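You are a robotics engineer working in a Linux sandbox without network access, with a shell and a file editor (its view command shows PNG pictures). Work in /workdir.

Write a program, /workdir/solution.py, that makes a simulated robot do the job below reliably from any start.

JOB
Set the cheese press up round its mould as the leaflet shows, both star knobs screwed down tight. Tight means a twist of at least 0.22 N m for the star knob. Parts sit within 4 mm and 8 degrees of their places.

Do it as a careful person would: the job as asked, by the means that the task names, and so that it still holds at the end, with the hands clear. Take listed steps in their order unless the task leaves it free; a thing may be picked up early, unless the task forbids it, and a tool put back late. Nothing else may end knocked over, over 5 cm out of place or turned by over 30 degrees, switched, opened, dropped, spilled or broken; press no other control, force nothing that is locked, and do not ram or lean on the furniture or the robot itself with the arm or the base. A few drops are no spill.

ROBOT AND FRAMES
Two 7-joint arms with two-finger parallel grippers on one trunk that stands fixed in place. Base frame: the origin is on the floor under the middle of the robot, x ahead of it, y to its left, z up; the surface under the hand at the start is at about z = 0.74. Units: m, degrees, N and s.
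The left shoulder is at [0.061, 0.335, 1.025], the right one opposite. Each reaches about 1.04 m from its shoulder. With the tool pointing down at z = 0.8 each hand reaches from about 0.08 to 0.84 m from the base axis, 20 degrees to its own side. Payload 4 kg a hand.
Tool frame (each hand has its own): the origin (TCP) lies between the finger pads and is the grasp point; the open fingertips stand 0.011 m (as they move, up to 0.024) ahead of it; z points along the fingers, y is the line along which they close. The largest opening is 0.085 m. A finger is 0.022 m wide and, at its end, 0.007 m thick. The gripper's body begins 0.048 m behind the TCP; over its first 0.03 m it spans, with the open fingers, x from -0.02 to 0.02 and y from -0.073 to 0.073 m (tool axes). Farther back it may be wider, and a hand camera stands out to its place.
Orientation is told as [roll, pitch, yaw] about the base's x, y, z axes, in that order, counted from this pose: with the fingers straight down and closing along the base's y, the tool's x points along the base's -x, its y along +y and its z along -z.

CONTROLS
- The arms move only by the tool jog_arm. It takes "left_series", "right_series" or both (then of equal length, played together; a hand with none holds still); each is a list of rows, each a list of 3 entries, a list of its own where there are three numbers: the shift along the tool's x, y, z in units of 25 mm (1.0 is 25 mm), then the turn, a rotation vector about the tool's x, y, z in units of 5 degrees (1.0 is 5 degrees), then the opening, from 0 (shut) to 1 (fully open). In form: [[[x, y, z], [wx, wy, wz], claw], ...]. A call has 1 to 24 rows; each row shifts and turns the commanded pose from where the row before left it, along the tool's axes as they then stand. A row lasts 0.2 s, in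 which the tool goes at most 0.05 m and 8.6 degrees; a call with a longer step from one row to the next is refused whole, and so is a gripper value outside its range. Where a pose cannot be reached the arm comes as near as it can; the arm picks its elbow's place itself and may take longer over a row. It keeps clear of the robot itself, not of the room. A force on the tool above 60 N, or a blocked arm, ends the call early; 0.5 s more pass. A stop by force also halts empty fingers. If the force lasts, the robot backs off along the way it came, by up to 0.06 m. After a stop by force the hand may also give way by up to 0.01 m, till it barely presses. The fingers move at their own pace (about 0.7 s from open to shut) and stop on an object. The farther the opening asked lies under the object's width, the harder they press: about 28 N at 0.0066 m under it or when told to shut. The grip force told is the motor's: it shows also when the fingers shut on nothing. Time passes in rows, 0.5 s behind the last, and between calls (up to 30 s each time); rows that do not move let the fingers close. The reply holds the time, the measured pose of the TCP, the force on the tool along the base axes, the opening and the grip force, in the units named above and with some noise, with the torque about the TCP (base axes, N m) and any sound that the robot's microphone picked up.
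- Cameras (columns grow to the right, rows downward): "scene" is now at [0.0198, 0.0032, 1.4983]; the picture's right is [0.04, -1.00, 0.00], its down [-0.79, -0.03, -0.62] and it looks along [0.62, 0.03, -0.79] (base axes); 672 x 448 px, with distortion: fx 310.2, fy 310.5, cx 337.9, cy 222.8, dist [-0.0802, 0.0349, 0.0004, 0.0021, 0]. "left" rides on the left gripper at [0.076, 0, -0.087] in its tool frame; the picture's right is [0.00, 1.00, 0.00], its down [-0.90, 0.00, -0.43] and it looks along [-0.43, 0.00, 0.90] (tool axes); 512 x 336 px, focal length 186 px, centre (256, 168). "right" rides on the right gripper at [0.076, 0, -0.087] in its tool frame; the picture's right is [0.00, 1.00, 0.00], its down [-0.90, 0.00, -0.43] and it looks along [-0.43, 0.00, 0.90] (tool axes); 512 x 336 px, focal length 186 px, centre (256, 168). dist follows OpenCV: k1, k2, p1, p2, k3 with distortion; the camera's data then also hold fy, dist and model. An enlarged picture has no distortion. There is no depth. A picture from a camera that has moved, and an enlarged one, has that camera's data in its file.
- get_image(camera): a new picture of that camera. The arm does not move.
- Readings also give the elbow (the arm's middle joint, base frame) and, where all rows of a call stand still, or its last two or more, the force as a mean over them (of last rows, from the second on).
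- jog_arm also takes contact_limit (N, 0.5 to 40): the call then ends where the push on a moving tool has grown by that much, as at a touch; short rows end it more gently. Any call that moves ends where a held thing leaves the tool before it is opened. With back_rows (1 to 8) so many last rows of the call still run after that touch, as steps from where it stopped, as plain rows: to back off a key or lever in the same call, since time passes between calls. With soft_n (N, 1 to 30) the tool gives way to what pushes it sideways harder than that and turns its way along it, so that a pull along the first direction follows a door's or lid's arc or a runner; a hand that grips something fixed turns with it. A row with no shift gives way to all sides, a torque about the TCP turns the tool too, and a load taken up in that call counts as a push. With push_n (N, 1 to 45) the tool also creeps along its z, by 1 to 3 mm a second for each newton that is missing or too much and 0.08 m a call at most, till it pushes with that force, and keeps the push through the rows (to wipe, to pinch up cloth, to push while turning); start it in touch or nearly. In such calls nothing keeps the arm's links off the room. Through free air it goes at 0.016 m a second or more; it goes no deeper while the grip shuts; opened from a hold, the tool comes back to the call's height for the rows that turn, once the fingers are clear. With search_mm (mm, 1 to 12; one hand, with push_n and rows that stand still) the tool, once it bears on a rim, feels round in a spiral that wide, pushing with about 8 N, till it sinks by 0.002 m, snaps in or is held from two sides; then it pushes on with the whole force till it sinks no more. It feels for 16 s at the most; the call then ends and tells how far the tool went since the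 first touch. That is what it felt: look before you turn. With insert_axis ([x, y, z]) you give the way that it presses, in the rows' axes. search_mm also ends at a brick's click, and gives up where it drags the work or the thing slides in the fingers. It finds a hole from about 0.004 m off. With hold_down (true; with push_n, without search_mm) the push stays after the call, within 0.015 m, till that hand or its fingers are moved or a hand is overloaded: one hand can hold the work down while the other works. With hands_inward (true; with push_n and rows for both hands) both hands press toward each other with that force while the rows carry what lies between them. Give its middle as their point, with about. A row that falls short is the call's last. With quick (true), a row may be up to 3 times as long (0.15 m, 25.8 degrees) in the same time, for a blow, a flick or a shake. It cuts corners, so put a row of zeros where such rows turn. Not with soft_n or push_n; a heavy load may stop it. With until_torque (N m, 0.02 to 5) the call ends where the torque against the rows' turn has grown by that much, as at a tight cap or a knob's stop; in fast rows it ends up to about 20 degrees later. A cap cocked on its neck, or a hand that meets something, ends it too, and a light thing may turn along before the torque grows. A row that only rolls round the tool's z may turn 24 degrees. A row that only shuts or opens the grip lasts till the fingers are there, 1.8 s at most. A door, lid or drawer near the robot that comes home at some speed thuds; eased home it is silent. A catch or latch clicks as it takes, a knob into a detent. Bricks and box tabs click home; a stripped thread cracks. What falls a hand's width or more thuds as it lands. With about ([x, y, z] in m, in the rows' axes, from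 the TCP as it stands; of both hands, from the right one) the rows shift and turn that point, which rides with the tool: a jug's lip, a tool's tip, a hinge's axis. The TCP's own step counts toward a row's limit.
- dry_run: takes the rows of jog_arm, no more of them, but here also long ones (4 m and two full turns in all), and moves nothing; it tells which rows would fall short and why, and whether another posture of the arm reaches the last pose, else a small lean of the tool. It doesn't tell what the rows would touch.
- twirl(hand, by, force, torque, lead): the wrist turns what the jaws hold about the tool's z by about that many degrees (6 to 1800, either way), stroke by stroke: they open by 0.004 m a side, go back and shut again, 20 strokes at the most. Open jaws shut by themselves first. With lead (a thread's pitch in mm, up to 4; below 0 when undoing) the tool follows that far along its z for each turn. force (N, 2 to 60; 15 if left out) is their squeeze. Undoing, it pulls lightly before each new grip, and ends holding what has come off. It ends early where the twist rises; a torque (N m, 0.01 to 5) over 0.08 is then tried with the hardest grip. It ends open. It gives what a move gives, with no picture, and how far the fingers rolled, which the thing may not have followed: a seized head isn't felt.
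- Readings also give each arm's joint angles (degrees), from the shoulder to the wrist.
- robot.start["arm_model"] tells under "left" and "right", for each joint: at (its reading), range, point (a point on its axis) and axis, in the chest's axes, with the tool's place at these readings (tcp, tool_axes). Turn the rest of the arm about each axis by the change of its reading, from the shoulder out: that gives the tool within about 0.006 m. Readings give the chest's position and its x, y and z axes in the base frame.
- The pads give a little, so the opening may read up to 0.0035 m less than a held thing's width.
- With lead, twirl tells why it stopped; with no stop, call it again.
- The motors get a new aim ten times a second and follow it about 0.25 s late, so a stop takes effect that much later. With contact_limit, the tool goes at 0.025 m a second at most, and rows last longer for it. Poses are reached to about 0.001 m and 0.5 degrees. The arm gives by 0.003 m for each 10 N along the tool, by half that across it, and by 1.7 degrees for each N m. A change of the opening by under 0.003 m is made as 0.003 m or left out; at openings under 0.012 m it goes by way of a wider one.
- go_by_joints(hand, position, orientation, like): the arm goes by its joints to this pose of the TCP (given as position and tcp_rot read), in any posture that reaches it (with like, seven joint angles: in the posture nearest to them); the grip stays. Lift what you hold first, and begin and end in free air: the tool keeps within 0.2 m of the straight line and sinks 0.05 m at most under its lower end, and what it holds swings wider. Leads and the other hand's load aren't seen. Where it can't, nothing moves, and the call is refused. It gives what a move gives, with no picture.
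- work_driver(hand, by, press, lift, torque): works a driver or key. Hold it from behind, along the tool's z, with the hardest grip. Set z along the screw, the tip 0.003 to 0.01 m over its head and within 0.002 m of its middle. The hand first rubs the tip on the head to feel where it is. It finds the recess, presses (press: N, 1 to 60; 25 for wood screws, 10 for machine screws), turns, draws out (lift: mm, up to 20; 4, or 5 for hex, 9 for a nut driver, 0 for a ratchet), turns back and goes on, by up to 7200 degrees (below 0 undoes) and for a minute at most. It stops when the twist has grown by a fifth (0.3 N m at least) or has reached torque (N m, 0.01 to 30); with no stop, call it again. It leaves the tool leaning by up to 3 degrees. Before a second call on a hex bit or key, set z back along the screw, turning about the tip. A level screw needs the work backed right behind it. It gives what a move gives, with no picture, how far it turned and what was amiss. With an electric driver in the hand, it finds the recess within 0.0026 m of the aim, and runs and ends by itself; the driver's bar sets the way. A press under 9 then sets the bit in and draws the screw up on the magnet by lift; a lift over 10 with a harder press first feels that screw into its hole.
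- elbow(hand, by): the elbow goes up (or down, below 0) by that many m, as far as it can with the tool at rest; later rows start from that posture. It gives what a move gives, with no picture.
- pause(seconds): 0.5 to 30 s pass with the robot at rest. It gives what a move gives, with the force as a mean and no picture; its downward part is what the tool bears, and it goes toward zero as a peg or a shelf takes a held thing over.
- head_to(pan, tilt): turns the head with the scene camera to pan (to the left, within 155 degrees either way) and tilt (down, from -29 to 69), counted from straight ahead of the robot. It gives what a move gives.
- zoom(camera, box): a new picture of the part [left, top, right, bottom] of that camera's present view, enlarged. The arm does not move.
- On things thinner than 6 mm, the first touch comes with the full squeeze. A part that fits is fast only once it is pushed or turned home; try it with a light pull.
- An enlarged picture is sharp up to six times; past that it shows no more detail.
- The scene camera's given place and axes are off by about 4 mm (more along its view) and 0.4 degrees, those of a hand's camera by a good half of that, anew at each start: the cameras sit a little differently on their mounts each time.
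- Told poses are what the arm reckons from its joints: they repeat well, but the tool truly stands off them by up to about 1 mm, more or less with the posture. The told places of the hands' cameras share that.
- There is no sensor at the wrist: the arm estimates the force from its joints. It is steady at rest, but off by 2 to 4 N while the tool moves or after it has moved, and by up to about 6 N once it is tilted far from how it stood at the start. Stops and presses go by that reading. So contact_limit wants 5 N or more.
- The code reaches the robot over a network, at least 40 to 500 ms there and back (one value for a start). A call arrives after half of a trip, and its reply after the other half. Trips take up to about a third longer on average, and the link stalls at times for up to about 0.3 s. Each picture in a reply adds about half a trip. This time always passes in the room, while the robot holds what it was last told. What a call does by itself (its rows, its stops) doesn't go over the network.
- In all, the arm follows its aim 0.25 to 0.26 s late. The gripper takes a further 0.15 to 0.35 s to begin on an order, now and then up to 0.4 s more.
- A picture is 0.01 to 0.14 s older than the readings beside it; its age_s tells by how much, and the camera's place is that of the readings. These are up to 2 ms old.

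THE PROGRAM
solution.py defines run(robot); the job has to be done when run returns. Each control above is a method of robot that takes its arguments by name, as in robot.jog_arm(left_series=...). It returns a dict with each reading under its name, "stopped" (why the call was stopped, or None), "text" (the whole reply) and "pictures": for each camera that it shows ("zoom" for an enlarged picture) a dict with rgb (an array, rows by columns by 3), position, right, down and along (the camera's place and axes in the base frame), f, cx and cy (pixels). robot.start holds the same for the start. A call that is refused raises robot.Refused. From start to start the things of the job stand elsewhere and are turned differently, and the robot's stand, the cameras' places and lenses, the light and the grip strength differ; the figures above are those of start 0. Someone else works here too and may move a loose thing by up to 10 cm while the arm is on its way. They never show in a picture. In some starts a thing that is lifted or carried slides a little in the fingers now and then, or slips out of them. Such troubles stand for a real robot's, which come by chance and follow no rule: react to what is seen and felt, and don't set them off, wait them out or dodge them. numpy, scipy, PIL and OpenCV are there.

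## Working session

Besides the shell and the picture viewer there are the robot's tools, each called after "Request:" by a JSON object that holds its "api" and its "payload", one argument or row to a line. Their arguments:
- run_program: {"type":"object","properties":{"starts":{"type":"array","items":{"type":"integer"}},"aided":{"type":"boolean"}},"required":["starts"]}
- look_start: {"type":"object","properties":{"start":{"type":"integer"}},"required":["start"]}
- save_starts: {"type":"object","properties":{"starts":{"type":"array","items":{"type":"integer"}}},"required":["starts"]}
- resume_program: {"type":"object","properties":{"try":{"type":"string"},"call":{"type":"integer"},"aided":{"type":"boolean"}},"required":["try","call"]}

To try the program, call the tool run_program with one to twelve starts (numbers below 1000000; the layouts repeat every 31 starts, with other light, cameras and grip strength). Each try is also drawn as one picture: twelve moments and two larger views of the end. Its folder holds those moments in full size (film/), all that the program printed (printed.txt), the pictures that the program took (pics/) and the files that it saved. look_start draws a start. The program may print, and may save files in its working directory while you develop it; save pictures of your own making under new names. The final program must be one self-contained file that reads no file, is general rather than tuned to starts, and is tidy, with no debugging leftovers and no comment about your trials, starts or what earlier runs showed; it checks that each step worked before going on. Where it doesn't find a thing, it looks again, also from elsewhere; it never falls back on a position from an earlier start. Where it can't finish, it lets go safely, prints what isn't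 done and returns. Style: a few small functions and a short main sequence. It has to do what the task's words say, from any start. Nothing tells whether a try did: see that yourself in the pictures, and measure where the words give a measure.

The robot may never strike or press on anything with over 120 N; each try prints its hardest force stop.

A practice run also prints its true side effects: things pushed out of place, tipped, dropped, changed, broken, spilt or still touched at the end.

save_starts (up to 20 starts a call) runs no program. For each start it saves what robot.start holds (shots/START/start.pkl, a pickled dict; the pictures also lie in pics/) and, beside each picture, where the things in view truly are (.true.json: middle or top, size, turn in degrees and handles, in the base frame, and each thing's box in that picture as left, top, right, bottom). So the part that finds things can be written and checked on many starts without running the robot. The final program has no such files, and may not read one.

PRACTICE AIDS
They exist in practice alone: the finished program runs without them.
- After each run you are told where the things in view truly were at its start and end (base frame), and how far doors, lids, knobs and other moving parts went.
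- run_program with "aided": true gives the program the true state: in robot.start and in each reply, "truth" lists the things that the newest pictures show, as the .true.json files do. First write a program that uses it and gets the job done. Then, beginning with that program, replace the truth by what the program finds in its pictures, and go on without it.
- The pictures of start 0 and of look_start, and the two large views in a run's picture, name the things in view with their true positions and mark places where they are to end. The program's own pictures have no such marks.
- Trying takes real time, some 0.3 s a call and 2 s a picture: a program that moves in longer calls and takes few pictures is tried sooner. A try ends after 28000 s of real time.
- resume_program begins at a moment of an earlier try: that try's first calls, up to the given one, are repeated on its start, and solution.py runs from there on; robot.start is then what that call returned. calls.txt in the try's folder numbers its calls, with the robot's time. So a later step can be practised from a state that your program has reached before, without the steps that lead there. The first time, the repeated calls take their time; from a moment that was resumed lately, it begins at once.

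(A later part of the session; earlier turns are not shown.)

```bash
cd /workdir/dev; cat e_arm.py f_plan.py
```

```text
# ---------------------------------------------------------------- the arms

MOUNT = frame((76, 0, -87)) @ turn(-25.4 * Y) @ turn(90 * Z)
UPPER_ARM, FOREARM, WRIST, OPEN = 420.8, 314.4, 309.5, 85


def fingertip(width):
    """How far the fingertips stand ahead of the TCP at that opening."""
    return np.sqrt(57.5 ** 2 - (width / 2 - 5.7) ** 2) - 33


@cache
def pad():
    """A finger's end, with the middle of its inner tip edge at the origin."""
    a = np.radians(np.arange(0, 91, 15))
    arc = (6.15, -4.8) + 4.8 * np.c_[np.cos(a), np.sin(a)]
    edges = [line((6.15, 0, -4.8), (6.15, 6.65, -4.8), 4.8, .4), line((10.95, 1.55, -37.45), (10.95, 6.65, -37.45), 0, .4)]
    for y in (0, 1.55, 6.65):
        edges.append(line((-6.15, y, 0), (6.15, y, 0), 0, 1))
        for side in (1, -1):
            edges += [path(np.c_[side * arc[:, 0], np.full(len(a), y), arc[:, 1]]),
                      line((side * 10.95, y, -37.45), (side * 10.95, y, -4.8), 0, 1.5)]
    slab, corners = block((-10.95, 0, -37.45), (10.95, 6.65, 0)), block((-10.95, -99, -99), (10.95, 99, 0), 4.8)
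    return Shape(np.vstack(edges), lambda p: np.maximum(slab.distance(p), corners.distance(p)))


def pair(shape):
    return shape + shape.placed(frame(axes=np.diag([1., -1, 1])))


@cache
def fingers(width):
    finger = Shape(pad().edges[::3], pad().distance) + block((-9, 6.5, -38), (9, 13, -11)) + block((-20, 0, -58), (20, 33, -38))
    link = block((-21, 7, -90), (21, width / 2 + 36, min(fingertip(width) - 50, -33)))
    return pair(finger.placed(frame((0, width / 2, fingertip(width)))) + link) + block((-24, -10, -90), (24, 10, -57))


@cache
def gripper(width):
    """The whole hand, with some room to spare round its body and its camera."""
    body = block((-45, -50, -150), (45, 50, -76), 12) + block((-54, -54, -370), (54, 54, -130), 30)
    return fingers(width) + body + block((40, -30, -130), (108, 30, -70), 8)


def camera_pose(picture):
    axes = Rotation.from_matrix(np.transpose([picture[key] for key in ("right", "down", "along")]))
    return frame(np.array(picture["position"]) * 1000, axes.as_matrix())


def zoom(robot, camera, lens, point, radius):
    """An enlarged picture round a point that is given in the camera's axes."""
    size = np.array(lens["rgb"].shape[1::-1])
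    scale = lens["f"] / max(point[2], 1)
    half = size * np.clip(radius * scale / size[1], 1 / 12, 1 / 2)
    middle = np.clip(point[:2] * scale + (lens["cx"], lens["cy"]), half, size - half)
    return robot.zoom(camera=camera, box=np.r_[middle - half, middle + half].tolist())["pictures"]["zoom"]


def swing(pose):
    """The turn that leans the tool from pointing straight down."""
    return unit(np.cross(-Z, pose[:3, 2])) * angle(-Z, pose[:3, 2])


def hand_pose(position, lean, twist):
    return frame(position) @ turn(lean) @ turn(twist * Z) @ turn(180 * X)


class Trouble(Exception):
    """A step did not go as meant."""


class Arm:
    """The pose is where the tool is read to be, the aim where it was last sent.
    The hold is the load's pose in the tool, the source the tool's pose as it took the load.
    Shunned poses are those in which something has gone wrong."""

    def __init__(self, robot, name, side):
        self.robot, self.name, self.side = robot, name, side
        self.shoulder = np.array([61, 335 * side, 1025])
        self.width, self.mount, self.load, self.hold, self.source = OPEN, MOUNT, None, None, None
        self.shunned = []
        self.read(robot.start)
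        self.lens = robot.start["pictures"][name]
        self.lens_offset = difference(camera_pose(self.lens), self.pose @ MOUNT)[:3]

    def read(self, reply):
        axes = Rotation.from_euler("xyz", reply[self.name + "_tcp_rot"], degrees=True).as_matrix()
        self.pose = self.aim = frame(np.array(reply[self.name + "_position"]) * 1000, axes) @ turn(180 * Y)
        self.opening = reply[self.name + "_opening"] * 1000
        self.elbow = np.array(reply[self.name + "_elbow"]) * 1000 - self.shoulder
        self.force = np.array(reply[self.name + "_contact_force"])  #DEV
        self.moment = np.array(reply[self.name + "_moment"])  #DEV

    def call(self, control, **arguments):
        try:
            reply = getattr(self.robot, control)(**arguments)
        except self.robot.Refused as refusal:
            raise Trouble(f"the {self.name} arm refused to move: {refusal}")
        self.read(reply)
        dev_call(self, control, arguments, reply)  #DEV
        if self.load and (self.opening < max(self.load.width - 5.5, 1.2) or "left the tool" in str(reply["stopped"])):
            part, self.load = self.load, None
            part.pose = None
            raise Trouble(f"the {part.name} slipped out")
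        return reply

    def strain(self, pose):
        """Near zero where the arm is at ease, infinite where it cannot go."""
        wrist = apply(pose, -WRIST * Z) - self.shoulder
        span, along = np.linalg.norm(wrist), unit(wrist)
        if not 310 < span < 724:
            return np.inf
        share = (UPPER_ARM ** 2 - FOREARM ** 2 + span ** 2) / (2 * span)
        elbow = share * along + np.sqrt(UPPER_ARM ** 2 - share ** 2) * unit(Z - along * along[2])
        forearm = (wrist - elbow) @ pose[:3, :3]
        bend, roll, lean = angle(forearm, Z), abs(heading(forearm)), angle(pose[:3, 2], -Z)
        across = -self.side * (wrist[1] + self.shoulder[1])
        if not 15 < bend < 112 or roll > 155 or lean > 58 or across > 200:
            return np.inf
        excess = np.array([(span - 680) / 20, (380 - span) / 50, (bend - 100) / 8, (35 - bend) / 10,
                           (roll - 110) / 35, (lean - 20) / 25, across / 100])
        alike = sum(np.abs(pose - other)[:3, :3].max() < .4 and np.abs(pose - other)[:2, 3].max() < 60 for other in self.shunned)
        return (np.maximum(excess, 0) ** 2).sum() + 1.5 * alike

    def raise_elbow(self):
        """Bring the elbow back to the top of its circle, from which it drifts as the arm moves."""
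        along = unit(apply(self.pose, -WRIST * Z) - self.shoulder)
        out, up = (v - along * (v @ along) for v in (self.elbow, Z))
        if angle(out, up) > 16:
            before = self.pose  #DEV
            self.call("elbow", hand=self.name, by=(np.linalg.norm(out) * unit(up)[2] - out[2]) / 1000)
            note("  elbow", self.name, angle(out, up), angle(self.elbow - along * (self.elbow @ along), up), difference(self.pose, before))  #DEV

    def twist(self, pose):
        """The camera's heading round the tool, counted so that it never passes the wrist's stop."""
        outward = heading(pose[:3, 3] - self.shoulder)
        return outward + (heading((turn(-swing(pose)) @ pose)[:3, 0]) - outward + 180) % 360 - 180

    def route(self, corners, step=30):
        """The poses, one for each row, on straight lines through the corners."""
        poses = []
        for ends in zip(corners, corners[1:]):
            first, last = (np.r_[pose[:3, 3], swing(pose), self.twist(pose)] for pose in ends)
            shift, lean, twist = (np.linalg.norm(change) for change in np.split(last - first, [3, 6]))
            count = int(np.ceil(max(shift / step, (lean + twist) / 8)))
            poses += [hand_pose(v[:3], v[3:6], v[6]) for v in np.linspace(first, last, count + 1)[1:]]
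        return poses

    def play(self, poses, **options):
        steps = [inv(a) @ b for a, b in zip([self.aim, *poses], poses)]
        rows = [[(step[:3, 3] / 25).tolist(), (turn_of(step) / 5).tolist(), self.width / OPEN] for step in steps]
        return not self.call("jog_arm", **{self.name + "_series": rows}, **options)["stopped"]

    def follow(self, poses, **options):
        """Play one row for each pose; true if nothing stopped the arm or held it back."""
        for some in (poses[i:i + 24] for i in range(0, len(poses), 24)):
            if not self.play(some, **options):
                return False
            if np.linalg.norm(difference(self.pose, some[-1])) > 3.5:
                note("    LAG", self.name, difference(self.pose, some[-1]), self.force)  #DEV
                self.play([self.aim] * 3)
            error = difference(self.pose, some[-1])
            if np.linalg.norm(error) < 3.5:
                self.aim = nudged(some[-1], error[:3] / 6, error[3:] / 6)
            else: note("    OFF", self.name, error, DEV["joints"], [l[:200] for l in DEV["text"].split("\n") if ": [" not in l and not l.startswith(("left_", "right_", "time_s"))])  #DEV
            if np.linalg.norm(error) > 8:
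                return False
        return True

    def move(self, *corners, step=30, **options):
        return self.follow(self.route([self.aim, *corners], step) + [corners[-1]], **options)

    def grip(self, width):
        self.width = float(np.clip(width, 0, OPEN))
        self.follow([self.aim] * 4)

    def calibrate(self):
        """Find how the camera sits on its mount from the look of the open fingers; true if they were seen."""
        points = apply(inv(MOUNT), [(0, -45, -3), (0, 45, -3)])
        views = [View(zoom(self.robot, self.name, self.lens, point, 25), MOUNT) for point in points]
        pads = pair(pad().placed(frame((0, 42.65, 10.95))))
        pose, score = locate(pads, [np.eye(4)], views, grid((8, 8, 10), 1), stiff(5, .1), 1)
        note("calibrated", self.name, score, difference(inv(pose) @ MOUNT, MOUNT))  #DEV
        if score > .55:
            self.mount = inv(pose) @ MOUNT
        return score > .55

    def placed(self, picture):
        """The tool's pose as this picture of its camera was taken."""
        return nudged(camera_pose(picture), -self.lens_offset) @ inv(MOUNT)

    def look(self, point, radius):
        picture = zoom(self.robot, self.name, self.lens, apply(inv(self.pose @ self.mount), point), radius)
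        tool = self.placed(picture)
        view = View(picture, tool @ self.mount, [fingers(round(self.opening)).placed(tool)])
        view.tool = tool
        view.opening = self.opening  #DEV
        return view


# ---------------------------------------------------------------- planning

def gaps(shape, pose, parts):
    """The room between the shape at that pose and each of the parts near it."""
    found = [99]
    for part in parts:
        into = inv(part.pose) @ pose
        if shape.distance(apply(inv(pose), part.middle)) < part.radius + 20:
            found.append(min(part.shape.distance(apply(into, shape.edges[::2, :3])).min(),
                             shape.distance(apply(inv(into), part.shape.edges[::2, :3])).min()))
    return np.array(found)


def crowding(width, pose, parts):
    room = gaps(gripper(width), pose, parts)
    return np.inf if room.min() < .6 else (np.maximum(1 - room / 10, 0) ** 2).sum() * 2


def backed_off(pose, distance):
    """The tool drawn back upward in the plane of its pads."""
    return nudged(pose, distance * unit(Z - pose[:3, 1] * pose[2, 1]))


def opened(part):
    return min(part.width + 13, OPEN)


def cheapest(options, extra, bound=np.inf):
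    """The (cost, choice) with the lowest cost once the costly extra(choice) is added."""
    best = bound, None
    for cost, choice in sorted(options, key=lambda option: option[0]):
        if cost >= best[0]:
            break
        best = min(best, (cost + extra(choice), choice), key=lambda option: option[0])
    return best


def best_spin(arm, part, pose, grip, rise, others, bound):
    """The cheapest tool pose for this grip on the part at that pose, with room to rise."""
    def extra(tool):
        cost = max(crowding(width, tool, others) for width in (part.width, opened(part)))
        return cost if cost == np.inf else cost + max(crowding(opened(part), backed_off(tool, height), others)
                                                      for height in np.arange(20, rise, 20))

    tools = [pose @ turn(by * Z) @ grip @ frame(-fingertip(part.width) * Z) for by in range(0, 360, part.spin) if bound > 0]
    return cheapest([(arm.strain(tool) + arm.strain(raised(tool, rise)), tool) for tool in tools], extra, bound)


def plan_carry(arms, part, grips, seats, rise, others):
    """The arm, the part's pose and the tool poses that bring it to one of the (cost, seat)s; None if there is no way."""
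    best = np.inf, None
    for (cost, grip), arm, pose in product(sorted(grips, key=lambda g: g[0]), arms, part.twins()):
        cost += max(-arm.side * pose[1, 3], 0) / 100 + .5 * (arm is not arms[0])
        taking, take = best_spin(arm, part, pose, grip, 45, others, best[0] - cost)
        for extra, seat in seats if take is not None else ():
            putting, put = best_spin(arm, part, seat, grip, rise, others, best[0] - cost - taking - extra)
            if put is not None:
                best = cost + taking + putting + extra, (arm, pose, take, put)
    note("plan", part.name, best[0], best[1] and (best[1][0].name, angle(best[1][2][:3, 2], -Z), angle(best[1][3][:3, 2], -Z), best[1][0].twist(best[1][2]), best[1][0].twist(best[1][3])))  #DEV
    return best[1]


def resting_places(arms, part, board, others):
    """The (cost, pose)s in which the part may be set down on the board: upright, or lying so that it is easy to take."""
    spots = apply(board.pose, grid((340, 100, 0), 20) + 10 * Z)
    spots = spots[board.distance(spots + 100 * Z) > 99.9]
    room = np.min([other.distance(spots + 10 * Z) for other in others if other is not board], axis=0)
    places = []
    for arm in arms:
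        spot = spots[(np.minimum(room, 90) - np.linalg.norm(spots - (560, 250 * arm.side, BOARD), axis=1) / 8).argmax()]
        if part.name != "pin":
            places.append((0, frame(spot)))
        for way in range(0, 360, 30):
            middle = frame(spot + part.width / 2 * Z) @ turn(way * Z)
            tools = [middle @ turn(45 * Y) @ turn(180 * X) @ turn(flip * Z) @ frame(-45 * Z) for flip in (0, 180)]
            awkward = min(arm.strain(tool) + 3 * crowding(opened(part), tool, others) for tool in tools)
            places.append((8 + awkward, middle @ turn(90 * Y) @ frame(-part.height / 2 * Z)))
    return sorted((place for place in places if place[0] < np.inf), key=lambda place: place[0])


def plan_drag(arms, part, others):
    """The arm, the pose of its shut fingers on top of the part, and the shift that gives the part more room."""
    def cramped(shift):
        if min(gaps(part.shape, nudged(part.pose, share * shift + 2.5 * Z), others).min() for share in (.5, 1)) < 0:
            return np.inf
        return (np.maximum(1 - gaps(part.shape, nudged(part.pose, shift + 20 * Z), others) / 60, 0) ** 2).sum()

    shift = min((apply(turn(way * Z), 22 * X) for way in range(0, 360, 30)), key=cramped)
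    top = frame((*part.middle[:2], apply(part.pose, part.shape.edges[:, :3])[:, 2].max()))
    tools = [(cost, top @ turn(by * Z) @ grip @ frame(-fingertip(0) * Z)) for cost, grip in pinches(1) for by in range(0, 360, 30)]
    options = [(cost + arm.strain(tool) + arm.strain(nudged(tool, shift)), (arm, tool, shift))
               for arm, (cost, tool) in product(arms, tools)]
    if cramped(shift) < np.inf:
        return cheapest(options, lambda choice: sum(crowding(0, nudged(choice[1], by), others) for by in (0, shift)))[1]


def swung(tool, pivot, by):
    """The tool turned clockwise about the upright through the pivot."""
    return frame(pivot) @ turn(-by * Z) @ frame(-pivot) @ tool


def plan_strokes(arms, knob, sink, others):
    """The arm, the tool pose that starts each stroke on a knob that will sink so far, and the stroke's angle."""
    pivot, options = knob.pose[:3, 3], []
    for (cost, grip), arm in product(knob.grips, arms):
        first = knob.pose @ grip @ frame(-fingertip(knob.width) * Z)
        tools = [swung(first, pivot, by) for by in range(0, 630, 15)]
        strains = [arm.strain(tool) for tool in tools]
        cost += .5 * (arm is not arms[0])
        options += [(cost + 40 / count + max(strains[i:i + count + 1]), (arm, tools[i:i + count + 1]))
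                    for i, count in product(range(24), (2, 6, 10, 14, 18))]

    def extra(choice):
        return max(crowding(opened(knob), raised(tool, -sink), others) for tool in choice[1][::2])

    cost, choice = cheapest(options, extra)
    if choice is None:
        raise Trouble("no way was found to turn the knob")
    arm, tools = choice
    note("strokes", cost, arm.name, angle(tools[0][:3, 2], -Z), arm.twist(tools[0]), 15 * (len(tools) - 1))  #DEV
    return arm, tools[0], 15 * (len(tools) - 1)


def within_reach(arm, pose):
    wrist = apply(pose, -WRIST * Z) - arm.shoulder
    return nudged(pose, -unit(wrist) * max(np.linalg.norm(wrist) - 723, 0))


def bulk(arm):
    shape = gripper(round(max(arm.width, arm.opening)))
    return shape + arm.load.shape.placed(arm.hold) if arm.load else shape


def rise_clear(arm, others):
    """Draw the hand and its load up out of whatever is round them."""
    height = next((h for h in range(0, 200, 10) if gaps(bulk(arm), raised(arm.aim, h), others).min() > 12), 200)
    if height:
        arm.move(within_reach(arm, raised(arm.aim, height)), step=10)


def travel(arm, goal, others):
    """Go to the goal over the lowest level that is clear of everything, and of any loose part that was moved."""
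    shape, ends = bulk(arm), (arm.aim, goal)
    wanted = min(20, *(gaps(shape, end, others).min() - 2 for end in ends))
    lowest = min(end[2, 3] for end in ends)
    if np.linalg.norm((goal - arm.aim)[:2, 3]) > 80:
        lowest = max(lowest, *(BOARD + 72 + end[2, 3] - apply(end, shape.edges[:, :3])[:, 2].min() for end in ends))
    best = -np.inf, None
    for level in np.arange(lowest, 1150, 25):
        corners = [arm.aim, *(raised(end, max(level - end[2, 3], 0)) for end in ends), goal]
        poses = [within_reach(arm, pose) for pose in arm.route(corners, 25)] + [goal]
        room = min(gaps(shape, pose, others).min() for pose in poses)
        best = max(best, (room, poses), key=lambda option: option[0])
        if room >= wanted:
            break
    if best[0] < wanted: note("    TIGHT travel", best[0], wanted)  #DEV
    arm.raise_elbow()
    if not arm.follow(best[1] + [goal] * 2):
        raise Trouble(f"the {arm.name} arm was stopped on its way")
    arm.raise_elbow()
    if np.linalg.norm(difference(arm.pose, goal)) > 1.6:
        note("    resync", difference(arm.pose, goal))  #DEV
        arm.aim = arm.pose
        arm.move(goal, goal)


def viewpoints(arm, part, others, count, apart):
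    """Tool poses whose camera sees the part aslant, twisted so far apart from each other."""
    middle, twists = part.middle, []
    outward = unit((middle - arm.shoulder) * (1, 1, 0))
    poses = [hand_pose(middle, lean * np.cross(outward, Z), twist) @ frame(-(part.radius * .7 + back) * Z)
             for lean, twist, back in product((0, 15, 30, 45), range(0, 360, 20), (55, 85, 130))]

    def sight(pose):
        return (pose @ MOUNT)[:3, 3] - middle

    def hindrance(pose):
        ray = middle + np.linspace(.15, 1, 30)[:, None] * sight(pose)
        if gaps(gripper(OPEN), pose, [part, *others]).min() < 18:
            return np.inf
        return sum(5 for other in others if other.distance(ray).min() < 8)

    for _ in range(count):
        options = [(arm.strain(pose) + abs(arm.twist(pose) - arm.twist(arm.pose)) / 200 + np.linalg.norm(sight(pose)) / 40
                    + angle(pose[:3, 2], -Z) / 50, pose) for pose in poses
                   if 19 < angle(sight(pose), Z) < 55 and all(abs(arm.twist(pose) - twist) > apart for twist in twists)]
        pose = cheapest(options, hindrance)[1]
        if pose is not None:
            twists.append(arm.twist(pose))
            yield pose
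```

```bash
cd /workdir/dev; cat g_find.py d_parts.py
```

```text
# ---------------------------------------------------------------- finding things

def mosaic(robot, camera, lens, f, top):
    """One large view put together from enlarged pieces of the camera's picture, from that slope downward."""
    pieces = [zoom(robot, camera, lens, np.array([x, top + y, 1]), .2) for x, y in product((-.55, 0, .55), (.19, .54))]
    size, centre = (int(1.64 * f), int(.73 * f)), np.array([.82, -top]) * f
    total = np.full((*size[::-1], 4), 1e-6, np.float32)
    for piece in pieces:
        weight = np.outer(*(np.bartlett(n) for n in piece["rgb"].shape[:2]))[..., None]
        scale = f / piece["f"]
        shift = centre - .5 - scale * (np.array([piece["cx"], piece["cy"]]) - .5)
        total += cv2.warpAffine(np.dstack([piece["rgb"] * weight, weight]), np.c_[scale * np.eye(2), shift], size)
    picture = dict(pieces[0], rgb=(total[..., :3] / total[..., 3:]).astype(np.uint8), f=f, cx=centre[0], cy=centre[1])
    return View(picture, camera_pose(picture), faint=.45)


def grey_on_wood(view, guesses, shifts, rim):
    """The shifted guess whose rim, a function of a margin, best parts grey inside from wood outside."""
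    red, _, blue = np.moveaxis(np.log(view.rgb.astype(np.float32) + 8), 2, 0)
    warmth = cv2.GaussianBlur(red - blue, (0, 0), 4)
    values = np.array([[sample(warmth, view.project(apply(pose, rim(margin)), shifts)).mean(1) for pose in guesses]
                       for margin in (7, -7)])
    i, j = np.unravel_index((values[0] - values[1]).argmax(), values.shape[1:])
    return nudged(guesses[i], shifts[j]), values[0, i, j] - values[1, i, j]


def polyline(*corners):
    return np.vstack([np.linspace(a, b, 16) for a, b in zip(corners, corners[1:])])


def find_board(view):
    """The board's pose as this view has it, and how clearly it shows."""
    def rim(margin):
        corners = (1, 1), (1, -1), (-1, -1), (-1, 1), (1, 1)
        return polyline(*(((390 + margin) * x, (150 + margin) * y, 10) for x, y in corners))

    guesses = [frame((610, 0, TABLE)) @ turn(yaw * Z) for yaw in range(80, 101)]
    pose, contrast = grey_on_wood(view, guesses, grid((180, 240, 0), 4), rim)
    return refine(make_board().shape, pose, [view], stiff(3, .3), (5, 4, 3, 2, 2, 1.5)), contrast


def find_leaflet(view, board):
    def rim(margin):
        return polyline(*(((210 + margin) * x, 0, z) for x, z in ((1, 90), (1, -margin), (-1, -margin), (-1, 90))))

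    guesses = [board.pose @ frame((0, -190, 0)) @ turn(yaw * Z) @ turn(20 * X) for yaw in range(-10, 11, 2)]
    return grey_on_wood(view, guesses, grid((60, 180, 0), 4), rim)[0]


def tones(view, board):
    """Each pixel's redness, blueness, brightness and busyness against the board's grey."""
    logs = np.log(view.rgb.astype(np.float32) + 8)
    greys = sample(logs, view.project(apply(board.pose, grid((370, 130, 0), 10) + 10 * Z))[:, None])[:, 0]
    r, g, b = np.moveaxis(logs - np.median(greys[greys.min(1) > 2.5], axis=0), 2, 0)
    return np.dstack([r - g, b - g, g, np.abs(g - cv2.GaussianBlur(g, (0, 0), 2))])


def attitudes(part, pose, tilts):
    """The part turned about its middle by each of the tilts, toward every side that it can lean to."""
    upright, bar = frame(apply(pose, part.height / 2 * Z)) @ turn(heading(pose[:3, 0]) * Z), part.spin == 180
    spins = sorted(range(-12, 13, 2), key=abs) if bar else {"knob": (0, 20, 40), "spring": (0, 120, 240)}.get(part.name, (0,))
    poses = []
    for tilt, spin in product(tilts, spins):
        for way in range(0, 360, 360 if tilt % 180 == 0 else 180 if bar else 60 if tilt < 20 else 30):
            leaning = turn(way * Z) @ turn(tilt * X) @ turn(-way * Z)
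            poses.append(upright @ (turn(spin * Z) @ leaning if bar else leaning @ turn(spin * Z)) @ frame(-part.height / 2 * Z))
    return poses


def set_down(part, pose, view, board):
    """The pose moved along the line of sight until the part is down on the table, the board or a bar's rests."""
    points = apply(pose, part.shape.edges[:, :3])
    under = np.full(len(points), TABLE)
    for z in (BOARD, RESTS) if part.spin == 180 else (BOARD,):
        under[board.distance(points * (1, 1, 0) + (z - 1) * Z) < 0] = z
    sight = apply(pose, part.height / 2 * Z) - view.pose[:3, 3]
    return nudged(pose, sight * (under - points[:, 2]).max() / sight[2])


def likely_places(part, view, board, known, step):
    """The places on the table whose colour may be the part's and that no known part takes up, with their likeness."""
    places = apply(board.pose, grid((550, 242, 0), step) + (0, -42, 10 + min(part.height / 2, 20)))
    spots = view.project(places)[:, None]
    spread = min(part.width or 28, 28) / 4 * view.scale(view.on_level(view.centre, BOARD))
    free = np.ones(view.rgb.shape[:2], np.uint8)
    for other in known:
        corners = view.project(apply(other.pose, other.shape.edges[:, :3])).clip(-9999, 9999)
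        hull = cv2.convexHull(corners.astype(np.int32))
        cv2.polylines(cv2.fillConvexPoly(free, hull, 0), [hull], True, 0, int(2 * spread) + 1)
    likeness = sample(free, spots)[:, 0].astype(float)
    if part.name in TONES:
        seen = sample(cv2.GaussianBlur(tones(view, board), (0, 0), spread), spots)[:, 0]
        likeness *= np.exp(-(((seen - TONES[part.name]) / (.2, .25, .65, .13)) ** 2).sum(1))
    return places[likeness > .12], likeness[likeness > .12]


def sightings(part, view, board, known):
    """The (score, pose) of each likeness of the part in this view."""
    step, bar = max(2, part.radius / 20), part.spin == 180
    places, likeness = likely_places(part, view, board, known, step)
    if len(places) == 0:
        return
    anchor = frame(view.on_level(view.centre, BOARD), board.pose[:3, :3])
    shifts = (places - anchor[:3, 3]) * (1, 1, 0)
    guesses = [anchor @ turn(yaw * Z) for yaw in (range(-90, 90, 5) if bar else (0, 20, 40))]
    guesses += [set_down(part, pose, view, board) for pose in attitudes(part, anchor, {90} & {*part.tilts})]
    values = matches(part.shape, guesses, [view], shifts, step * .8)
    for i in peaks(values.max(0) + .12 * likeness, shifts, min(part.radius, 30), 4):
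        guess = nudged(guesses[values[:, i].argmax()], shifts[i])
        near = grid((75, 18, 0) if bar else (10, 12, 0), 1.5, turn(heading(guess[:3, 0]) * Z)[:3, :3])
        for tilt in (tilt for tilt in part.tilts if tilt <= 90):
            poses = [set_down(part, pose, view, board) for pose in attitudes(part, guess, [tilt])]
            pose, score = locate(part.shape, poses, [view], near, stiff((9, 9, 2), 3), 1.5, 2)
            yield score - min(tilt, 45) / 600 + .4 * likeness[i] + values[:, i].max(), pose


def identify(part, views):
    """The part's pose, whichever way up it rests, and the share of its edges that the close views show."""
    def worth(fit):
        return evidence(part.shape, fit[0], views) - len(hits(part.shape, fit[0], views)) * angle(fit[0][:3, 2], Z) / 4500

    pose = max((locate(part.shape, attitudes(part, part.pose, [tilt]), views, grid((15, 12, 9), 1.5), stiff(10, 8), 1.5, 3)
                for tilt in part.tilts), key=worth)[0]
    spins = {"knob": range(0, 60, 12), "spring": range(0, 360, 30)}.get(part.name, [0])
    ends = [pose, part.upended(pose)] if 90 in part.tilts and part.name != "spring" else [pose]
    fits = [locate(part.shape, [end @ turn(spin * Z) for spin in spins], views, grid((2, 2, 8), .7, end[:3, :3]),
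                   stiff(10, (10, 10, 5)), .8) for end in ends]
    note("  ends", [(round(float(angle(f[0][:3, 2], Z))), round(float(f[1]), 2), round(float(worth(f)))) for f in fits])  #DEV
    return max(fits, key=worth)


# ---------------------------------------------------------------- the parts

TABLE, BOARD, RESTS, ROD_X, ROD_TOP = 740, 750, 758, 82.3, 168
KNOB_SEAT, PITCH, TURNS = 156.5, 1.25, 6

# Redness, blueness, brightness and busyness against the board's grey, in the order of finding.
TONES = {"mould": (.04, -.09, .33, .03), "follower": (-.37, .32, -.3, .04),
         "tray": (.01, -.02, -.17, .01), "dark bar": (.29, -.22, -.6, .12), "pale bar": (.19, -.34, 0, .12),
         "pusher block": (.37, -.34, -.78, .06), "pin": (.8, -.02, -.9, .18), "knob": (.08, -.18, -.6, .17),
         "spring cup": (.03, -.02, -.94, .18), "spring": (.03, -.03, -.22, .23)}


@dataclass(eq=False)
class Part:
    """Grips are (cost, pose of the fingertips in the part), tilts the ways in which it may rest.
    The part fits the same every spin degrees."""
    name: str
    shape: Shape
    width: float = 0
    grips: list = ()
    tilts: tuple = (0,)
    spin: int = 15
    pose: np.ndarray = None

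    def __post_init__(self):
        points = self.shape.edges[:, :3]
        self.height = points[:, 2].max()
        self.radius = np.linalg.norm(points - self.height / 2 * Z, axis=1).max() + 2

    @property
    def middle(self):
        return apply(self.pose, self.height / 2 * Z)

    def distance(self, points):
        return self.shape.distance(apply(inv(self.pose), points))

    def upended(self, pose):
        return pose @ frame((30.1 if self.name == "spring" else self.height) * Z) @ turn(180 * X)

    def twins(self):
        """The poses in which the part looks as it does now; a spring may be used either way up."""
        return [self.pose, self.upended(self.pose)] if self.name == "spring" else [self.pose]


def pinches(low, shifts=(0,), leans=(0, 12, -12, 22, -22, 33, -33, 45, -45)):
    """Grips from above, leaning about the closing line, with the pads' lowest corner at the given height."""
    grips = []
    for lean, shift in product(leans, shifts):
        side = np.sign(lean) or 1
        corner = frame((side * (11 * (1 - abs(lean) / 45) + shift), 0, low)) @ turn(lean * Y) @ turn(180 * X)
        grips.append((abs(lean) / 15 + abs(shift) / 12, corner @ frame((-side * 11, 0, 0))))
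    return grips


def side_pinches(part):
    """Grips across the part's middle, also from its side and from beneath, with which it can be turned over."""
    return [((6 - depth + abs(up)) / 4, frame((part.height / 2 + up) * Z) @ turn(side * lean * Y) @ turn(180 * X) @ frame(depth * Z))
            for side, lean, up, depth in product((1, -1), (45, 68, 90, 112, 135), (0, 3, -3), (6, 2.5))]


def star(depth):
    return lambda a: 1 - depth * (1 - np.cos(6 * a)) / 2


def make_plate(pose=None):
    return Part("plate", block((-105, -62, 0), (105, 62, 20), 2.3), pose=pose)


def make_base():
    rod = revolved([(0, 26), (3.85, 26), (3.85, 166.7), (3, ROD_TOP), (0, ROD_TOP)])
    ring = revolved([(46.5, 20), (50, 20), (50, 25), (48, 25), (46.5, 23.5)])
    return Part("base", make_plate().shape + ring + rod.placed(frame(ROD_X * X)) + rod.placed(frame(-ROD_X * X)), spin=180)


def make_tray():
    shape = revolved([(0, 0), (44.6, 0), (52, 20), (49.3, 20), (42.4, 4.7), (38.4, 4.7), (38.4, 8.5),
                      (36.8, 8.5), (35.5, 4.7), (0, 4.7)])
    wall = frame((0, 46.4, 9.5)) @ turn(-22 * X)
    grips = [(cost, wall @ grip) for cost, grip in pinches(0, leans=(0, 12, -12, 22, -22))]
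    return Part("tray", shape, 3.5, grips, (0, 8))


def make_mould():
    shape = revolved([(0, 0), (35, 0), (35, 50), (32.45, 50), (32.45, 29.3), (0, 29.3)])
    return Part("mould", shape, 70, pinches(27), (0, 12, 90))


def make_follower():
    shape = revolved([(0, 0), (30, 0), (31, 1), (31, 7), (30, 8), (10, 8), (10, 30.6), (8.6, 32), (0, 32)])
    return Part("follower", shape, 20, pinches(15), (0, 14))


def make_pusher():
    shape = revolved([(11.5, 0), (19.4, 0), (20, .6), (20, 33.4), (19.4, 34), (0, 34), (0, 24), (10.5, 24), (10.5, 1)])
    return Part("pusher block", shape, 40, pinches(16), (0, 14, 28, 90))


def make_bar(name, height, middle):
    holes = [circle(r, z, x) for x, r in ((-ROD_X, 4.78), (0, middle), (ROD_X, 4.78)) for z in (0, height)]
    shape = with_edges(block((-102, -14, 0), (102, 14, height)), *holes)
    grips = [(cost + extra, grip) for extra, low in ((0, 2), (2, 6)) for cost, grip in pinches(low, range(-60, 61, 20))]
    return Part(name, shape, 28, grips, (0, 13, 26), 180)


def make_cup():
    shape = revolved([(4.6, 0), (13.7, 0), (14, .3), (14, 10), (12.5, 10), (11.55, 9), (11.55, 4), (5.4, 4), (4.6, 3.1)])
    return Part("spring cup", shape, 28, pinches(1.7, (0, 3)), (0, 18, 36, 90))


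def make_spring():
    return Part("spring", coil(8.83, 2.05, [0, 1, 5, 6], [2.45, 3.2, 26.8, 27.7]), 21.8, pinches(9, (0, 7)), (0, 25, 90))


def make_pin():
    shape = revolved([(0, 0), (3, 0), (3.8, .9), (3.8, 63.1), (3, 64), (0, 64)])
    shape.edges = shape.edges[np.abs(shape.edges[:, 2] - 63.1) > .01]
    bands = [circle(3.8, z + side) for z in (46, 51, 56) for side in (-.6, .6)]
    return Part("pin", with_edges(shape, *bands), 7.6, pinches(42, (0, 12.5)), (0, 90))


def make_knob():
    grip = revolved([(4.28, 6.4), (16.7, 6.4), (18.1, 7.8), (18.1, 17.6), (16.7, 19), (4.28, 19)], star(.145))
    grip.edges = grip.edges[np.hypot(*grip.edges[:, :2].T) > 6]
    hub = revolved([(4.28, 0), (9, 0), (9, 6.4), (4.28, 6.4)])
    shape = with_edges(grip + hub, circle(9.8, 19, wave=star(.18)), circle(4.28, 19))
    return Part("knob", shape, 33, pinches(6, (0, 3)), (0, 14, 30, 90))


def make_board():
    """The parts board with its rests, pegs and pin holder, and the table under it."""
    shape = block((-390, -150, 0), (390, 150, 10))
    for x, y in product((-55, 55), (62, 112)):
        shape += block((x - 3, y - 18, 10), (x + 3, y + 18, 18))
    for x, y, radius, top in ((-255, 25, 5.5, 20), (255, 25, 5.5, 20), (-190, 5, 11, 24)):
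        shape += revolved([(0, 10), (radius, 10), (radius, top), (0, top)]).placed(frame((x, y, 0)))
    return Part("board", shape + Shape(np.zeros((0, 7)), lambda p: p[..., 2]), spin=180)


def make_leaflet():
    return Part("leaflet", block((-210, -6, 0), (210, 6, 325)))
```

```bash
cd /workdir/dev; cat a_geom.py b_view.py c_fit.py; cat z_dev.py
```

```text
"""Assembles the cheese press. Lengths are in mm, angles in degrees, poses are 4x4 matrices."""
from contextlib import suppress
from copy import copy
from dataclasses import dataclass
from functools import cache, partial
from itertools import product, zip_longest

import cv2
import numpy as np
from numpy.linalg import inv
from scipy.spatial.transform import Rotation

X, Y, Z = np.eye(3)


# ---------------------------------------------------------------- poses

def unit(v):
    return v / np.maximum(np.linalg.norm(v, axis=-1, keepdims=True), 1e-9)


def frame(at=(0, 0, 0), axes=np.eye(3)):
    pose = np.eye(4)
    pose[:3, :3], pose[:3, 3] = axes, at
    return pose


def turn(vector):
    return frame(axes=Rotation.from_rotvec(vector, degrees=True).as_matrix())


def turn_of(pose):
    return Rotation.from_matrix(pose[:3, :3]).as_rotvec(degrees=True)


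def apply(pose, points):
    return np.asarray(points, float) @ pose[:3, :3].T + pose[:3, 3]


def nudged(pose, shift=(0, 0, 0), vector=(0, 0, 0)):
    """The pose shifted, and turned about its own origin, along the outer axes."""
    return frame(pose[:3, 3] + shift, turn(vector)[:3, :3] @ pose[:3, :3])


def raised(pose, height):
    return frame(pose[:3, 3] + height * Z, pose[:3, :3])


def difference(pose, other):
    """The shift and the turn that lead from the other pose to this one."""
    return np.r_[pose[:3, 3] - other[:3, 3], turn_of(pose @ inv(other))]


def angle(a, b):
    return np.degrees(np.arccos(np.clip(unit(a) @ unit(b), -1, 1)))


def heading(v):
    return np.degrees(np.arctan2(v[1], v[0]))


def spaced(first, last, longest):
    return np.linspace(first, last, 1 + int(np.ceil(abs(last - first) / longest)))


# ---------------------------------------------------------------- shapes

@dataclass
class Shape:
    """Edges are rows of (point, tangent, radius): with a radius, the outline of a round bar."""
    edges: np.ndarray
    distance: callable

    def __add__(self, other):
        return Shape(np.vstack([self.edges, other.edges]),
                     lambda p: np.minimum(self.distance(p), other.distance(p)))

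    def placed(self, pose):
        edges = np.c_[apply(pose, self.edges[:, :3]), self.edges[:, 3:6] @ pose[:3, :3].T, self.edges[:, 6]]
        back = inv(pose)
        return Shape(edges, lambda p: self.distance(apply(back, p)))


def path(points, radius=0):
    middles, tangents = (points[1:] + points[:-1]) / 2, unit(np.diff(points, axis=0))
    return np.vstack([np.c_[middles, tangents, np.full(len(middles), r)] for r in {radius, -radius}])


def line(a, b, radius=0, step=3):
    return path(np.linspace(a, b, 2 + int(np.linalg.norm(np.subtract(a, b)) / step)), radius)


def circle(radius, z, x=0, wave=lambda a: 1):
    a = np.radians(np.arange(-.5, 360))
    rows = path(np.c_[x + radius * wave(a) * np.cos(a), radius * wave(a) * np.sin(a), np.full(len(a), z)])
    return rows[::12 if radius < 7 else 6 if radius < 25 else 4]


def revolved(profile, wave=lambda a: 1):
    """A solid turned from a closed (radius, height) profile that runs outward along its underside first."""
    corners = np.array(profile, float)
    low = np.array([-4, corners[:, 1].min() - 4])
    high = corners.max(0) + 4
    mask = np.zeros(((high - low) * 8).astype(int)[::-1] + 1, np.uint8)
    drawn = np.where([True, False] & (corners == 0), low, corners)
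    cv2.fillPoly(mask, [np.round((drawn - low) * 8).astype(np.int32)], 1)
    table = (cv2.distanceTransform(1 - mask, cv2.DIST_L2, 5) - cv2.distanceTransform(mask, cv2.DIST_L2, 5)) / 8

    def distance(p):
        r, z = np.hypot(p[..., 0], p[..., 1]) / wave(np.arctan2(p[..., 1], p[..., 0])), p[..., 2]
        near_r, near_z = np.minimum(r, high[0] - .2), np.clip(z, low[1], high[1] - .2)
        inner = table[((near_z - low[1]) * 8 + .5).astype(int), ((near_r - low[0]) * 8 + .5).astype(int)]
        return inner + np.hypot(r - near_r, z - near_z)

    edges = [circle(r, z, wave=wave) for r, z in corners if r > 0]
    edges += [line((0, 0, z0), (0, 0, z1), r0, 1.5) for (r0, z0), (r1, z1) in zip(corners, corners[1:])
              if r0 == r1 and z1 > z0 + 4 and wave(0) == 1]
    return Shape(np.vstack(edges), distance)


def box(size, rounding=0):
    half = np.array(size) / 2
    corners = np.array(list(product((-1, 1), repeat=3))) * (half - rounding)
    edges = [line(a, b, rounding, 3 if np.abs(a - b).sum() < 40 else 6) for a, b in product(corners, corners)
             if (a != b).sum() == 1 and a.sum() < b.sum()]

    def distance(p):
        out = np.abs(p) - half + rounding
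        return np.linalg.norm(np.maximum(out, 0), axis=-1) + np.minimum(out.max(-1), 0) - rounding

    return Shape(np.vstack(edges), distance)


def block(low, high, rounding=0):
    return box(np.subtract(high, low), rounding).placed(frame(np.add(low, high) / 2))


def with_edges(shape, *edges):
    return Shape(np.vstack([shape.edges, *edges]), shape.distance)


def coil(radius, wire, turns, heights):
    """A spring whose wire is at the given heights after the given numbers of turns."""
    t = np.linspace(0, turns[-1], int(24 * turns[-1]) + 1)
    points = np.c_[radius * np.cos(2 * np.pi * t), radius * np.sin(2 * np.pi * t), np.interp(t, turns, heights)]

    def distance(p):
        laps = np.arctan2(p[..., 1], p[..., 0])[..., None] / (2 * np.pi) % 1 + np.arange(np.ceil(turns[-1]))
        gap = np.abs(np.interp(laps, turns, heights) - p[..., 2:]).min(-1)
        return np.hypot(np.hypot(p[..., 0], p[..., 1]) - radius, gap) - wire

    return Shape(path(points, wire), distance)


# ---------------------------------------------------------------- pictures

class View:
    """A picture with the pose of its camera, and whatever may stand in front of the things sought."""

    def __init__(self, picture, pose, screens=(), faint=.15):
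        self.rgb, self.pose, self.screens, self.faint = picture["rgb"], pose, screens, faint
        self.f, self.centre = picture["f"], np.array([picture["cx"], picture["cy"]]) - .5
        tone = cv2.GaussianBlur(np.sqrt(self.rgb.astype(np.float32) + 8), (0, 0), 1)
        self.slope = [cv2.Sobel(tone, -1, 1, 0) / 8, cv2.Sobel(tone, -1, 0, 1) / 8]
        self.lines = self.thin_lines()

    def thin_lines(self):
        """For each pixel on an edge, the cosine and sine of twice its direction, times its clearness."""
        gx, gy = self.slope
        both = np.dstack([(gx * gx - gy * gy).sum(2), 2 * (gx * gy).sum(2)])
        power = np.linalg.norm(both, axis=2)
        way = np.arctan2(both[..., 1], both[..., 0]) / 2
        step = np.dstack([np.cos(way), np.sin(way)])
        grid = np.dstack(np.meshgrid(np.arange(power.shape[1]), np.arange(power.shape[0])))
        ridge = (power >= sample(power, grid + step)) & (power > sample(power, grid - step))
        floor = self.faint ** 2 + 6 * np.percentile(power, 35)
        return (both * (ridge / (power + floor))[..., None]).astype(np.float32)

    def past(self, others, part):
        """The same view, knowing that the other parts may hide this one."""
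        sight = np.linspace(part.middle, self.pose[:3, 3], 30)
        view = copy(self)
        view.screens = [*self.screens, *(o for o in others if o.distance(sight).min() < part.radius)]
        return view

    def project(self, points, shifts=None):
        """The points' pixels; with shifts, a row of them for each shift."""
        q = np.moveaxis(apply(inv(self.pose), points), -1, 0)
        if shifts is not None:
            q = q[:, None].astype(np.float32) + (shifts @ self.pose[:3, :3]).T[..., None].astype(np.float32)
        depth = np.maximum(q[2], 1) / self.f
        return np.stack([q[0] / depth + float(self.centre[0]), q[1] / depth + float(self.centre[1])], -1)

    def scale(self, point):
        """Pixels for each mm at that point."""
        return self.f / apply(inv(self.pose), point)[2]

    def on_level(self, pixels, z):
        rays = np.insert((np.asarray(pixels) - self.centre) / self.f, 2, 1, axis=-1) @ self.pose[:3, :3].T
        return self.pose[:3, 3] + rays * (z - self.pose[2, 3]) / rays[..., 2:]

    def outline(self, shape, pose):
        """The shape's edge points that show in this picture, with their pixels and their normals there.
        Of points that fall together, one is kept."""
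        eye = apply(inv(pose), self.pose[:3, 3])
        points, tangents, radii = shape.edges[:, :3], shape.edges[:, 3:6], shape.edges[:, 6:]
        sight = eye - points
        side = unit(np.cross(tangents, sight))
        toward = np.cross(side, tangents)
        share = radii / np.maximum((toward * sight).sum(1, keepdims=True), 1.01 * np.abs(radii) + 1e-9)
        points = points + radii * (side * np.sqrt(1 - share ** 2) + toward * share)
        pixels = self.project(apply(pose, points))
        keep = ((pixels > 3) & (pixels < np.array(self.rgb.shape[1::-1]) - 4)).all(1)
        points, tangents, pixels = points[keep], tangents[keep], pixels[keep]
        rays = points[:, None] + unit(eye - points)[:, None] * np.geomspace(1, 110, 34)[:, None]
        keep = shape.distance(rays).min(1, initial=9) > -.25
        for screen in self.screens:
            keep[keep] = in_sight(apply(pose, points[keep]), self.pose[:3, 3], screen)
        cells = np.floor(pixels[keep] / (.7 * self.scale(apply(pose, shape.edges[0, :3])))) @ (1, 1e5)
        keep = np.flatnonzero(keep)[np.sort(np.unique(cells, return_index=True)[1])]
        points, pixels = points[keep], pixels[keep]
        along = unit(self.project(apply(pose, points + .1 * tangents[keep])) - pixels)
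        return apply(pose, points), pixels, along[:, ::-1] * (1, -1)

    def nearest_edges(self, pixels, normals, reach):
        """How far along each normal the best edge lies, and how clear it is."""
        steps = np.arange(-np.ceil(reach) - 1, np.ceil(reach) + 2)
        spots = pixels[:, None] + normals[:, None] * steps[:, None]
        along = normals[:, None, ::-1] * (1, -1)
        gx, gy = (sum(sample(g, spots + k * along) for k in (-2, 0, 2)) / 3 for g in self.slope)
        nx, ny = normals[:, None, :1], normals[:, None, 1:]
        across = np.linalg.norm(gx * nx + gy * ny, axis=2)
        slanted = np.linalg.norm(gx * ny - gy * nx, axis=2)[:, 1:-1]
        before, here, after = across[:, :-2], across[:, 1:-1], across[:, 2:]
        peak = (here >= before) & (here > after) & (here > 2 * slanted)
        offset = steps[1:-1] + np.where(peak, (before - after) / np.minimum(before - 2 * here + after, -1e-9) / 2, 0)
        clear = peak * here ** 2 / (here ** 2 + self.faint ** 2)
        best = np.arange(len(pixels)), (clear * np.exp(-(offset / reach) ** 2)).argmax(1)
        return offset[best], clear[best]


def in_sight(points, eye, screen):
    """Which of the points the screen does not hide from the eye."""
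    way, span = unit(eye - points), np.linalg.norm(eye - points, axis=1)
    gone, clear = np.ones(len(points)), np.ones(len(points), bool)
    while (going := np.flatnonzero(clear & (gone < span))).size:
        room = screen.distance(points[going] + way[going] * gone[going, None])
        clear[going] = room > .3
        gone[going] += np.maximum(room, 3)
    return clear


def sample(image, spots):
    """The image's values at rows of pixels."""
    return np.concatenate([cv2.remap(image, some.astype(np.float32), None, cv2.INTER_LINEAR)
                           for some in np.split(spots, range(30000, len(spots), 30000))])


# ---------------------------------------------------------------- fitting shapes to pictures

def edge_equations(shape, pose, view, reach):
    """Weighted rows that tie a shift and a turn of the pose to the edges seen within reach mm."""
    points, pixels, normals = view.outline(shape, pose)
    if len(points) == 0:
        return np.zeros((0, 6)), np.zeros(0)
    reach = max(reach * view.scale(points.mean(0)), 1.5)
    offset, clear = view.nearest_edges(pixels, normals, reach)
    depth = apply(inv(view.pose), points)[:, 2:]
    pull = np.c_[normals * view.f, -(normals * (pixels - view.centre)).sum(1)] / depth @ view.pose[:3, :3].T
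    rows = np.c_[pull, np.radians(np.cross(points - pose[:3, 3], pull))]
    weight = np.sqrt(clear) / (1 + (2.5 * offset / reach) ** 2) / (reach / 1.5)
    return rows * weight[:, None], offset * weight


def refine(shape, pose, views, stiffness, reaches):
    """Pull the pose onto the edges; the 6x6 stiffness holds it back toward where it began."""
    first = pose
    for reach in reaches:
        moved = difference(pose, first)
        rows, offsets = zip(*(edge_equations(shape, pose, view, reach) for view in views))
        step = np.linalg.lstsq(np.vstack([*rows, stiffness]), np.concatenate([*offsets, -stiffness @ moved]))[0]
        pose = nudged(pose, step[:3], step[3:])
    return pose


def stiff(shifts, turns, axes=np.eye(3)):
    """Stiffness for the given spreads of shift and turn along the given axes."""
    spreads = np.r_[np.ones(3) * shifts, np.ones(3) * turns]
    return np.kron(np.eye(2), axes.T) / spreads[:, None]


def hits(shape, pose, views):
    """For each of the shape's visible edge points, how well the pictures show it."""
    found = [np.zeros(8)]
    for view in views:
        points, pixels, normals = view.outline(shape, pose)
        if len(points):
            slack = max(.3 * view.scale(points.mean(0)), 1)
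            offset, clear = view.nearest_edges(pixels, normals, slack)
            found.append(clear * np.exp(-(offset / slack) ** 2))
    return np.concatenate(found)


def evidence(shape, pose, views):
    """How many more of the shape's edge points the pictures show than chance would."""
    return (hits(shape, pose, views) - .24).sum()


def matches(shape, guesses, views, shifts, blur):
    """How well the shape meets the pictures' edges, for each guessed pose moved by each shift."""
    totals, counts = np.zeros((len(guesses), len(shifts))), np.full((len(guesses), 1), 8)
    for view in views:
        shrink = min(1, 1.2 / (blur * view.scale(guesses[0][:3, 3])))
        lines = cv2.resize(view.lines, None, fx=shrink, fy=shrink, interpolation=cv2.INTER_AREA)
        lines = cv2.GaussianBlur(lines, (0, 0), 1.2) / shrink
        for i, pose in enumerate(guesses):
            points, _, normals = view.outline(shape, pose)
            if len(points) == 0:
                continue
            some = slice(None, None, 1 + len(points) // 140)
            nx, ny = normals[some].T.astype(np.float32)
            for batch in (slice(j, j + 500) for j in range(0, len(shifts), 500)):
                found = sample(lines, (view.project(points[some], shifts[batch]) + .5) * shrink - .5)
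                match = found[..., 0] * (nx * nx - ny * ny) + found[..., 1] * (2 * nx * ny)
                totals[i, batch] += np.clip(match, -.1, .3).mean(1) * len(points)
            counts[i] += len(points)
    return totals / counts


def peaks(values, places, apart, count):
    """The indices of the highest values whose places lie so far apart."""
    values = values.copy()
    for _ in range(count):
        best = values.argmax()
        if values[best] > -np.inf:
            yield best
        values[np.linalg.norm(places - places[best], axis=1) < apart] = -np.inf


def grid(reach, step, axes=np.eye(3)):
    marks = [np.arange(-(r // step), r // step + 1) * step for r in reach]
    return np.stack(np.meshgrid(*marks), -1).reshape(-1, 3) @ axes.T


def locate(shape, guesses, views, shifts, stiffness, blur=1.2, tries=6):
    """The pose near one of the guesses that suits the pictures best, and the share of its edges that they show."""
    found = [(values[i], nudged(pose, shifts[i]))
             for pose, values in zip(guesses, matches(shape, guesses, views, shifts, blur))
             for i in peaks(values, shifts, 3 * blur, 3)]
    starts = [guesses[0], *(pose for _, pose in sorted(found, key=lambda f: -f[0])[:tries])]
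    reaches = np.geomspace(2 * max(blur, 1.2), .3, 7)
    poses = [refine(shape, pose, views, stiffness, reaches) for pose in starts]
    best = refine(shape, max(poses, key=lambda pose: evidence(shape, pose, views)), views, stiffness, reaches[2:])
    return best, hits(shape, best, views).mean()


import pickle, time  #DEV
DEV = dict(t0=time.time(), n=0, sim=0, shots=[], truth=None, verbose=False)
np.set_printoptions(precision=2, suppress=True, linewidth=170)


def fmt(x):
    if isinstance(x, (float, np.floating)): return f"{x:.2f}"
    if isinstance(x, tuple): return "(" + " ".join(fmt(y) for y in x) + ")"
    return str(x)


def note(*a):
    line = f"[{DEV['sim']:.0f} r{time.time() - DEV['t0']:.0f} c{time.process_time():.0f}] " + " ".join(fmt(x) for x in a)
    open("log.txt", "a").write(line + "\n")


def dev_call(arm, control, arguments, reply):
    DEV["sim"] = reply["time_s"]
    DEV["text"] = reply["text"]
    DEV["joints"] = np.array(reply[arm.name + "_joint angles"])
    open("joints.txt", "a").write(f"{DEV['sim']:.0f} {arm.name} {control} {DEV['joints'].round().astype(int).tolist()} el {(np.array(reply[arm.name + '_elbow']) * 1000).round().astype(int).tolist()} at {arm.pose[:3, 3].round().astype(int).tolist()} tw {arm.twist(arm.pose):.0f} lean {angle(arm.pose[:3, 2], -Z):.0f}\n")
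    extra = [l for l in reply["text"].split("\n") if "sound" in l or "crack" in l or "thud" in l or "click" in l]
    if extra: note("  SOUND", extra)
    if reply["stopped"]: note("  STOP", arm.name, control, reply["stopped"][:95], arm.pose[:3, 3], arm.force)
    elif DEV["verbose"]: note("  ", arm.name, control, arm.pose[:3, 3], arm.force, arm.moment, arm.opening)


def dev_shot(tag, views, fits, k=2):
    """fits: list of (shape, pose)"""
    for view in views:
        im = cv2.resize(view.rgb, None, fx=k, fy=k, interpolation=cv2.INTER_CUBIC)
        for (shape, pose), col in zip(fits, [(0, 255, 0), (255, 0, 255), (0, 255, 255), (255, 255, 0)] * 9):
            for u in view.outline(shape, pose)[1]:
                cv2.circle(im, tuple(np.round((u + .5) * k - .5).astype(int).tolist()), 1, col, -1)
        DEV["n"] += 1
        cv2.imwrite(f"v{DEV['n']:03d}_{tag.replace(' ', '_')}.jpg", im[:, :, ::-1], [cv2.IMWRITE_JPEG_QUALITY, 88])
        with open("views.pkl", "ab") as f:
            pickle.dump(dict(n=DEV["n"], tag=tag, png=cv2.imencode(".png", view.rgb)[1], f=view.f, cx=view.centre[0] + .5, cy=view.centre[1] + .5,
                             pose=view.pose, tool=getattr(view, "tool", None), fits=[p for _, p in fits], opening=getattr(view, "opening", None)), f)


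def dev_truth(bench, arm):
    T = bench.robot.get_image(camera=arm.name).get("truth") if bench.robot.start.get("truth") else []
    note("   truth", [(t["name"][-4:], t["centre"], t["yaw"], t.get("tilt")) for t in T if "knob" in t["name"] and t["centre"][2] > .85 or "base" in t["name"]])


def dev_hold(arm, pinch):
    open("holds.txt", "a").write(repr((DEV["n"], arm.load.name, arm.hold.tolist())) + "\n")
```

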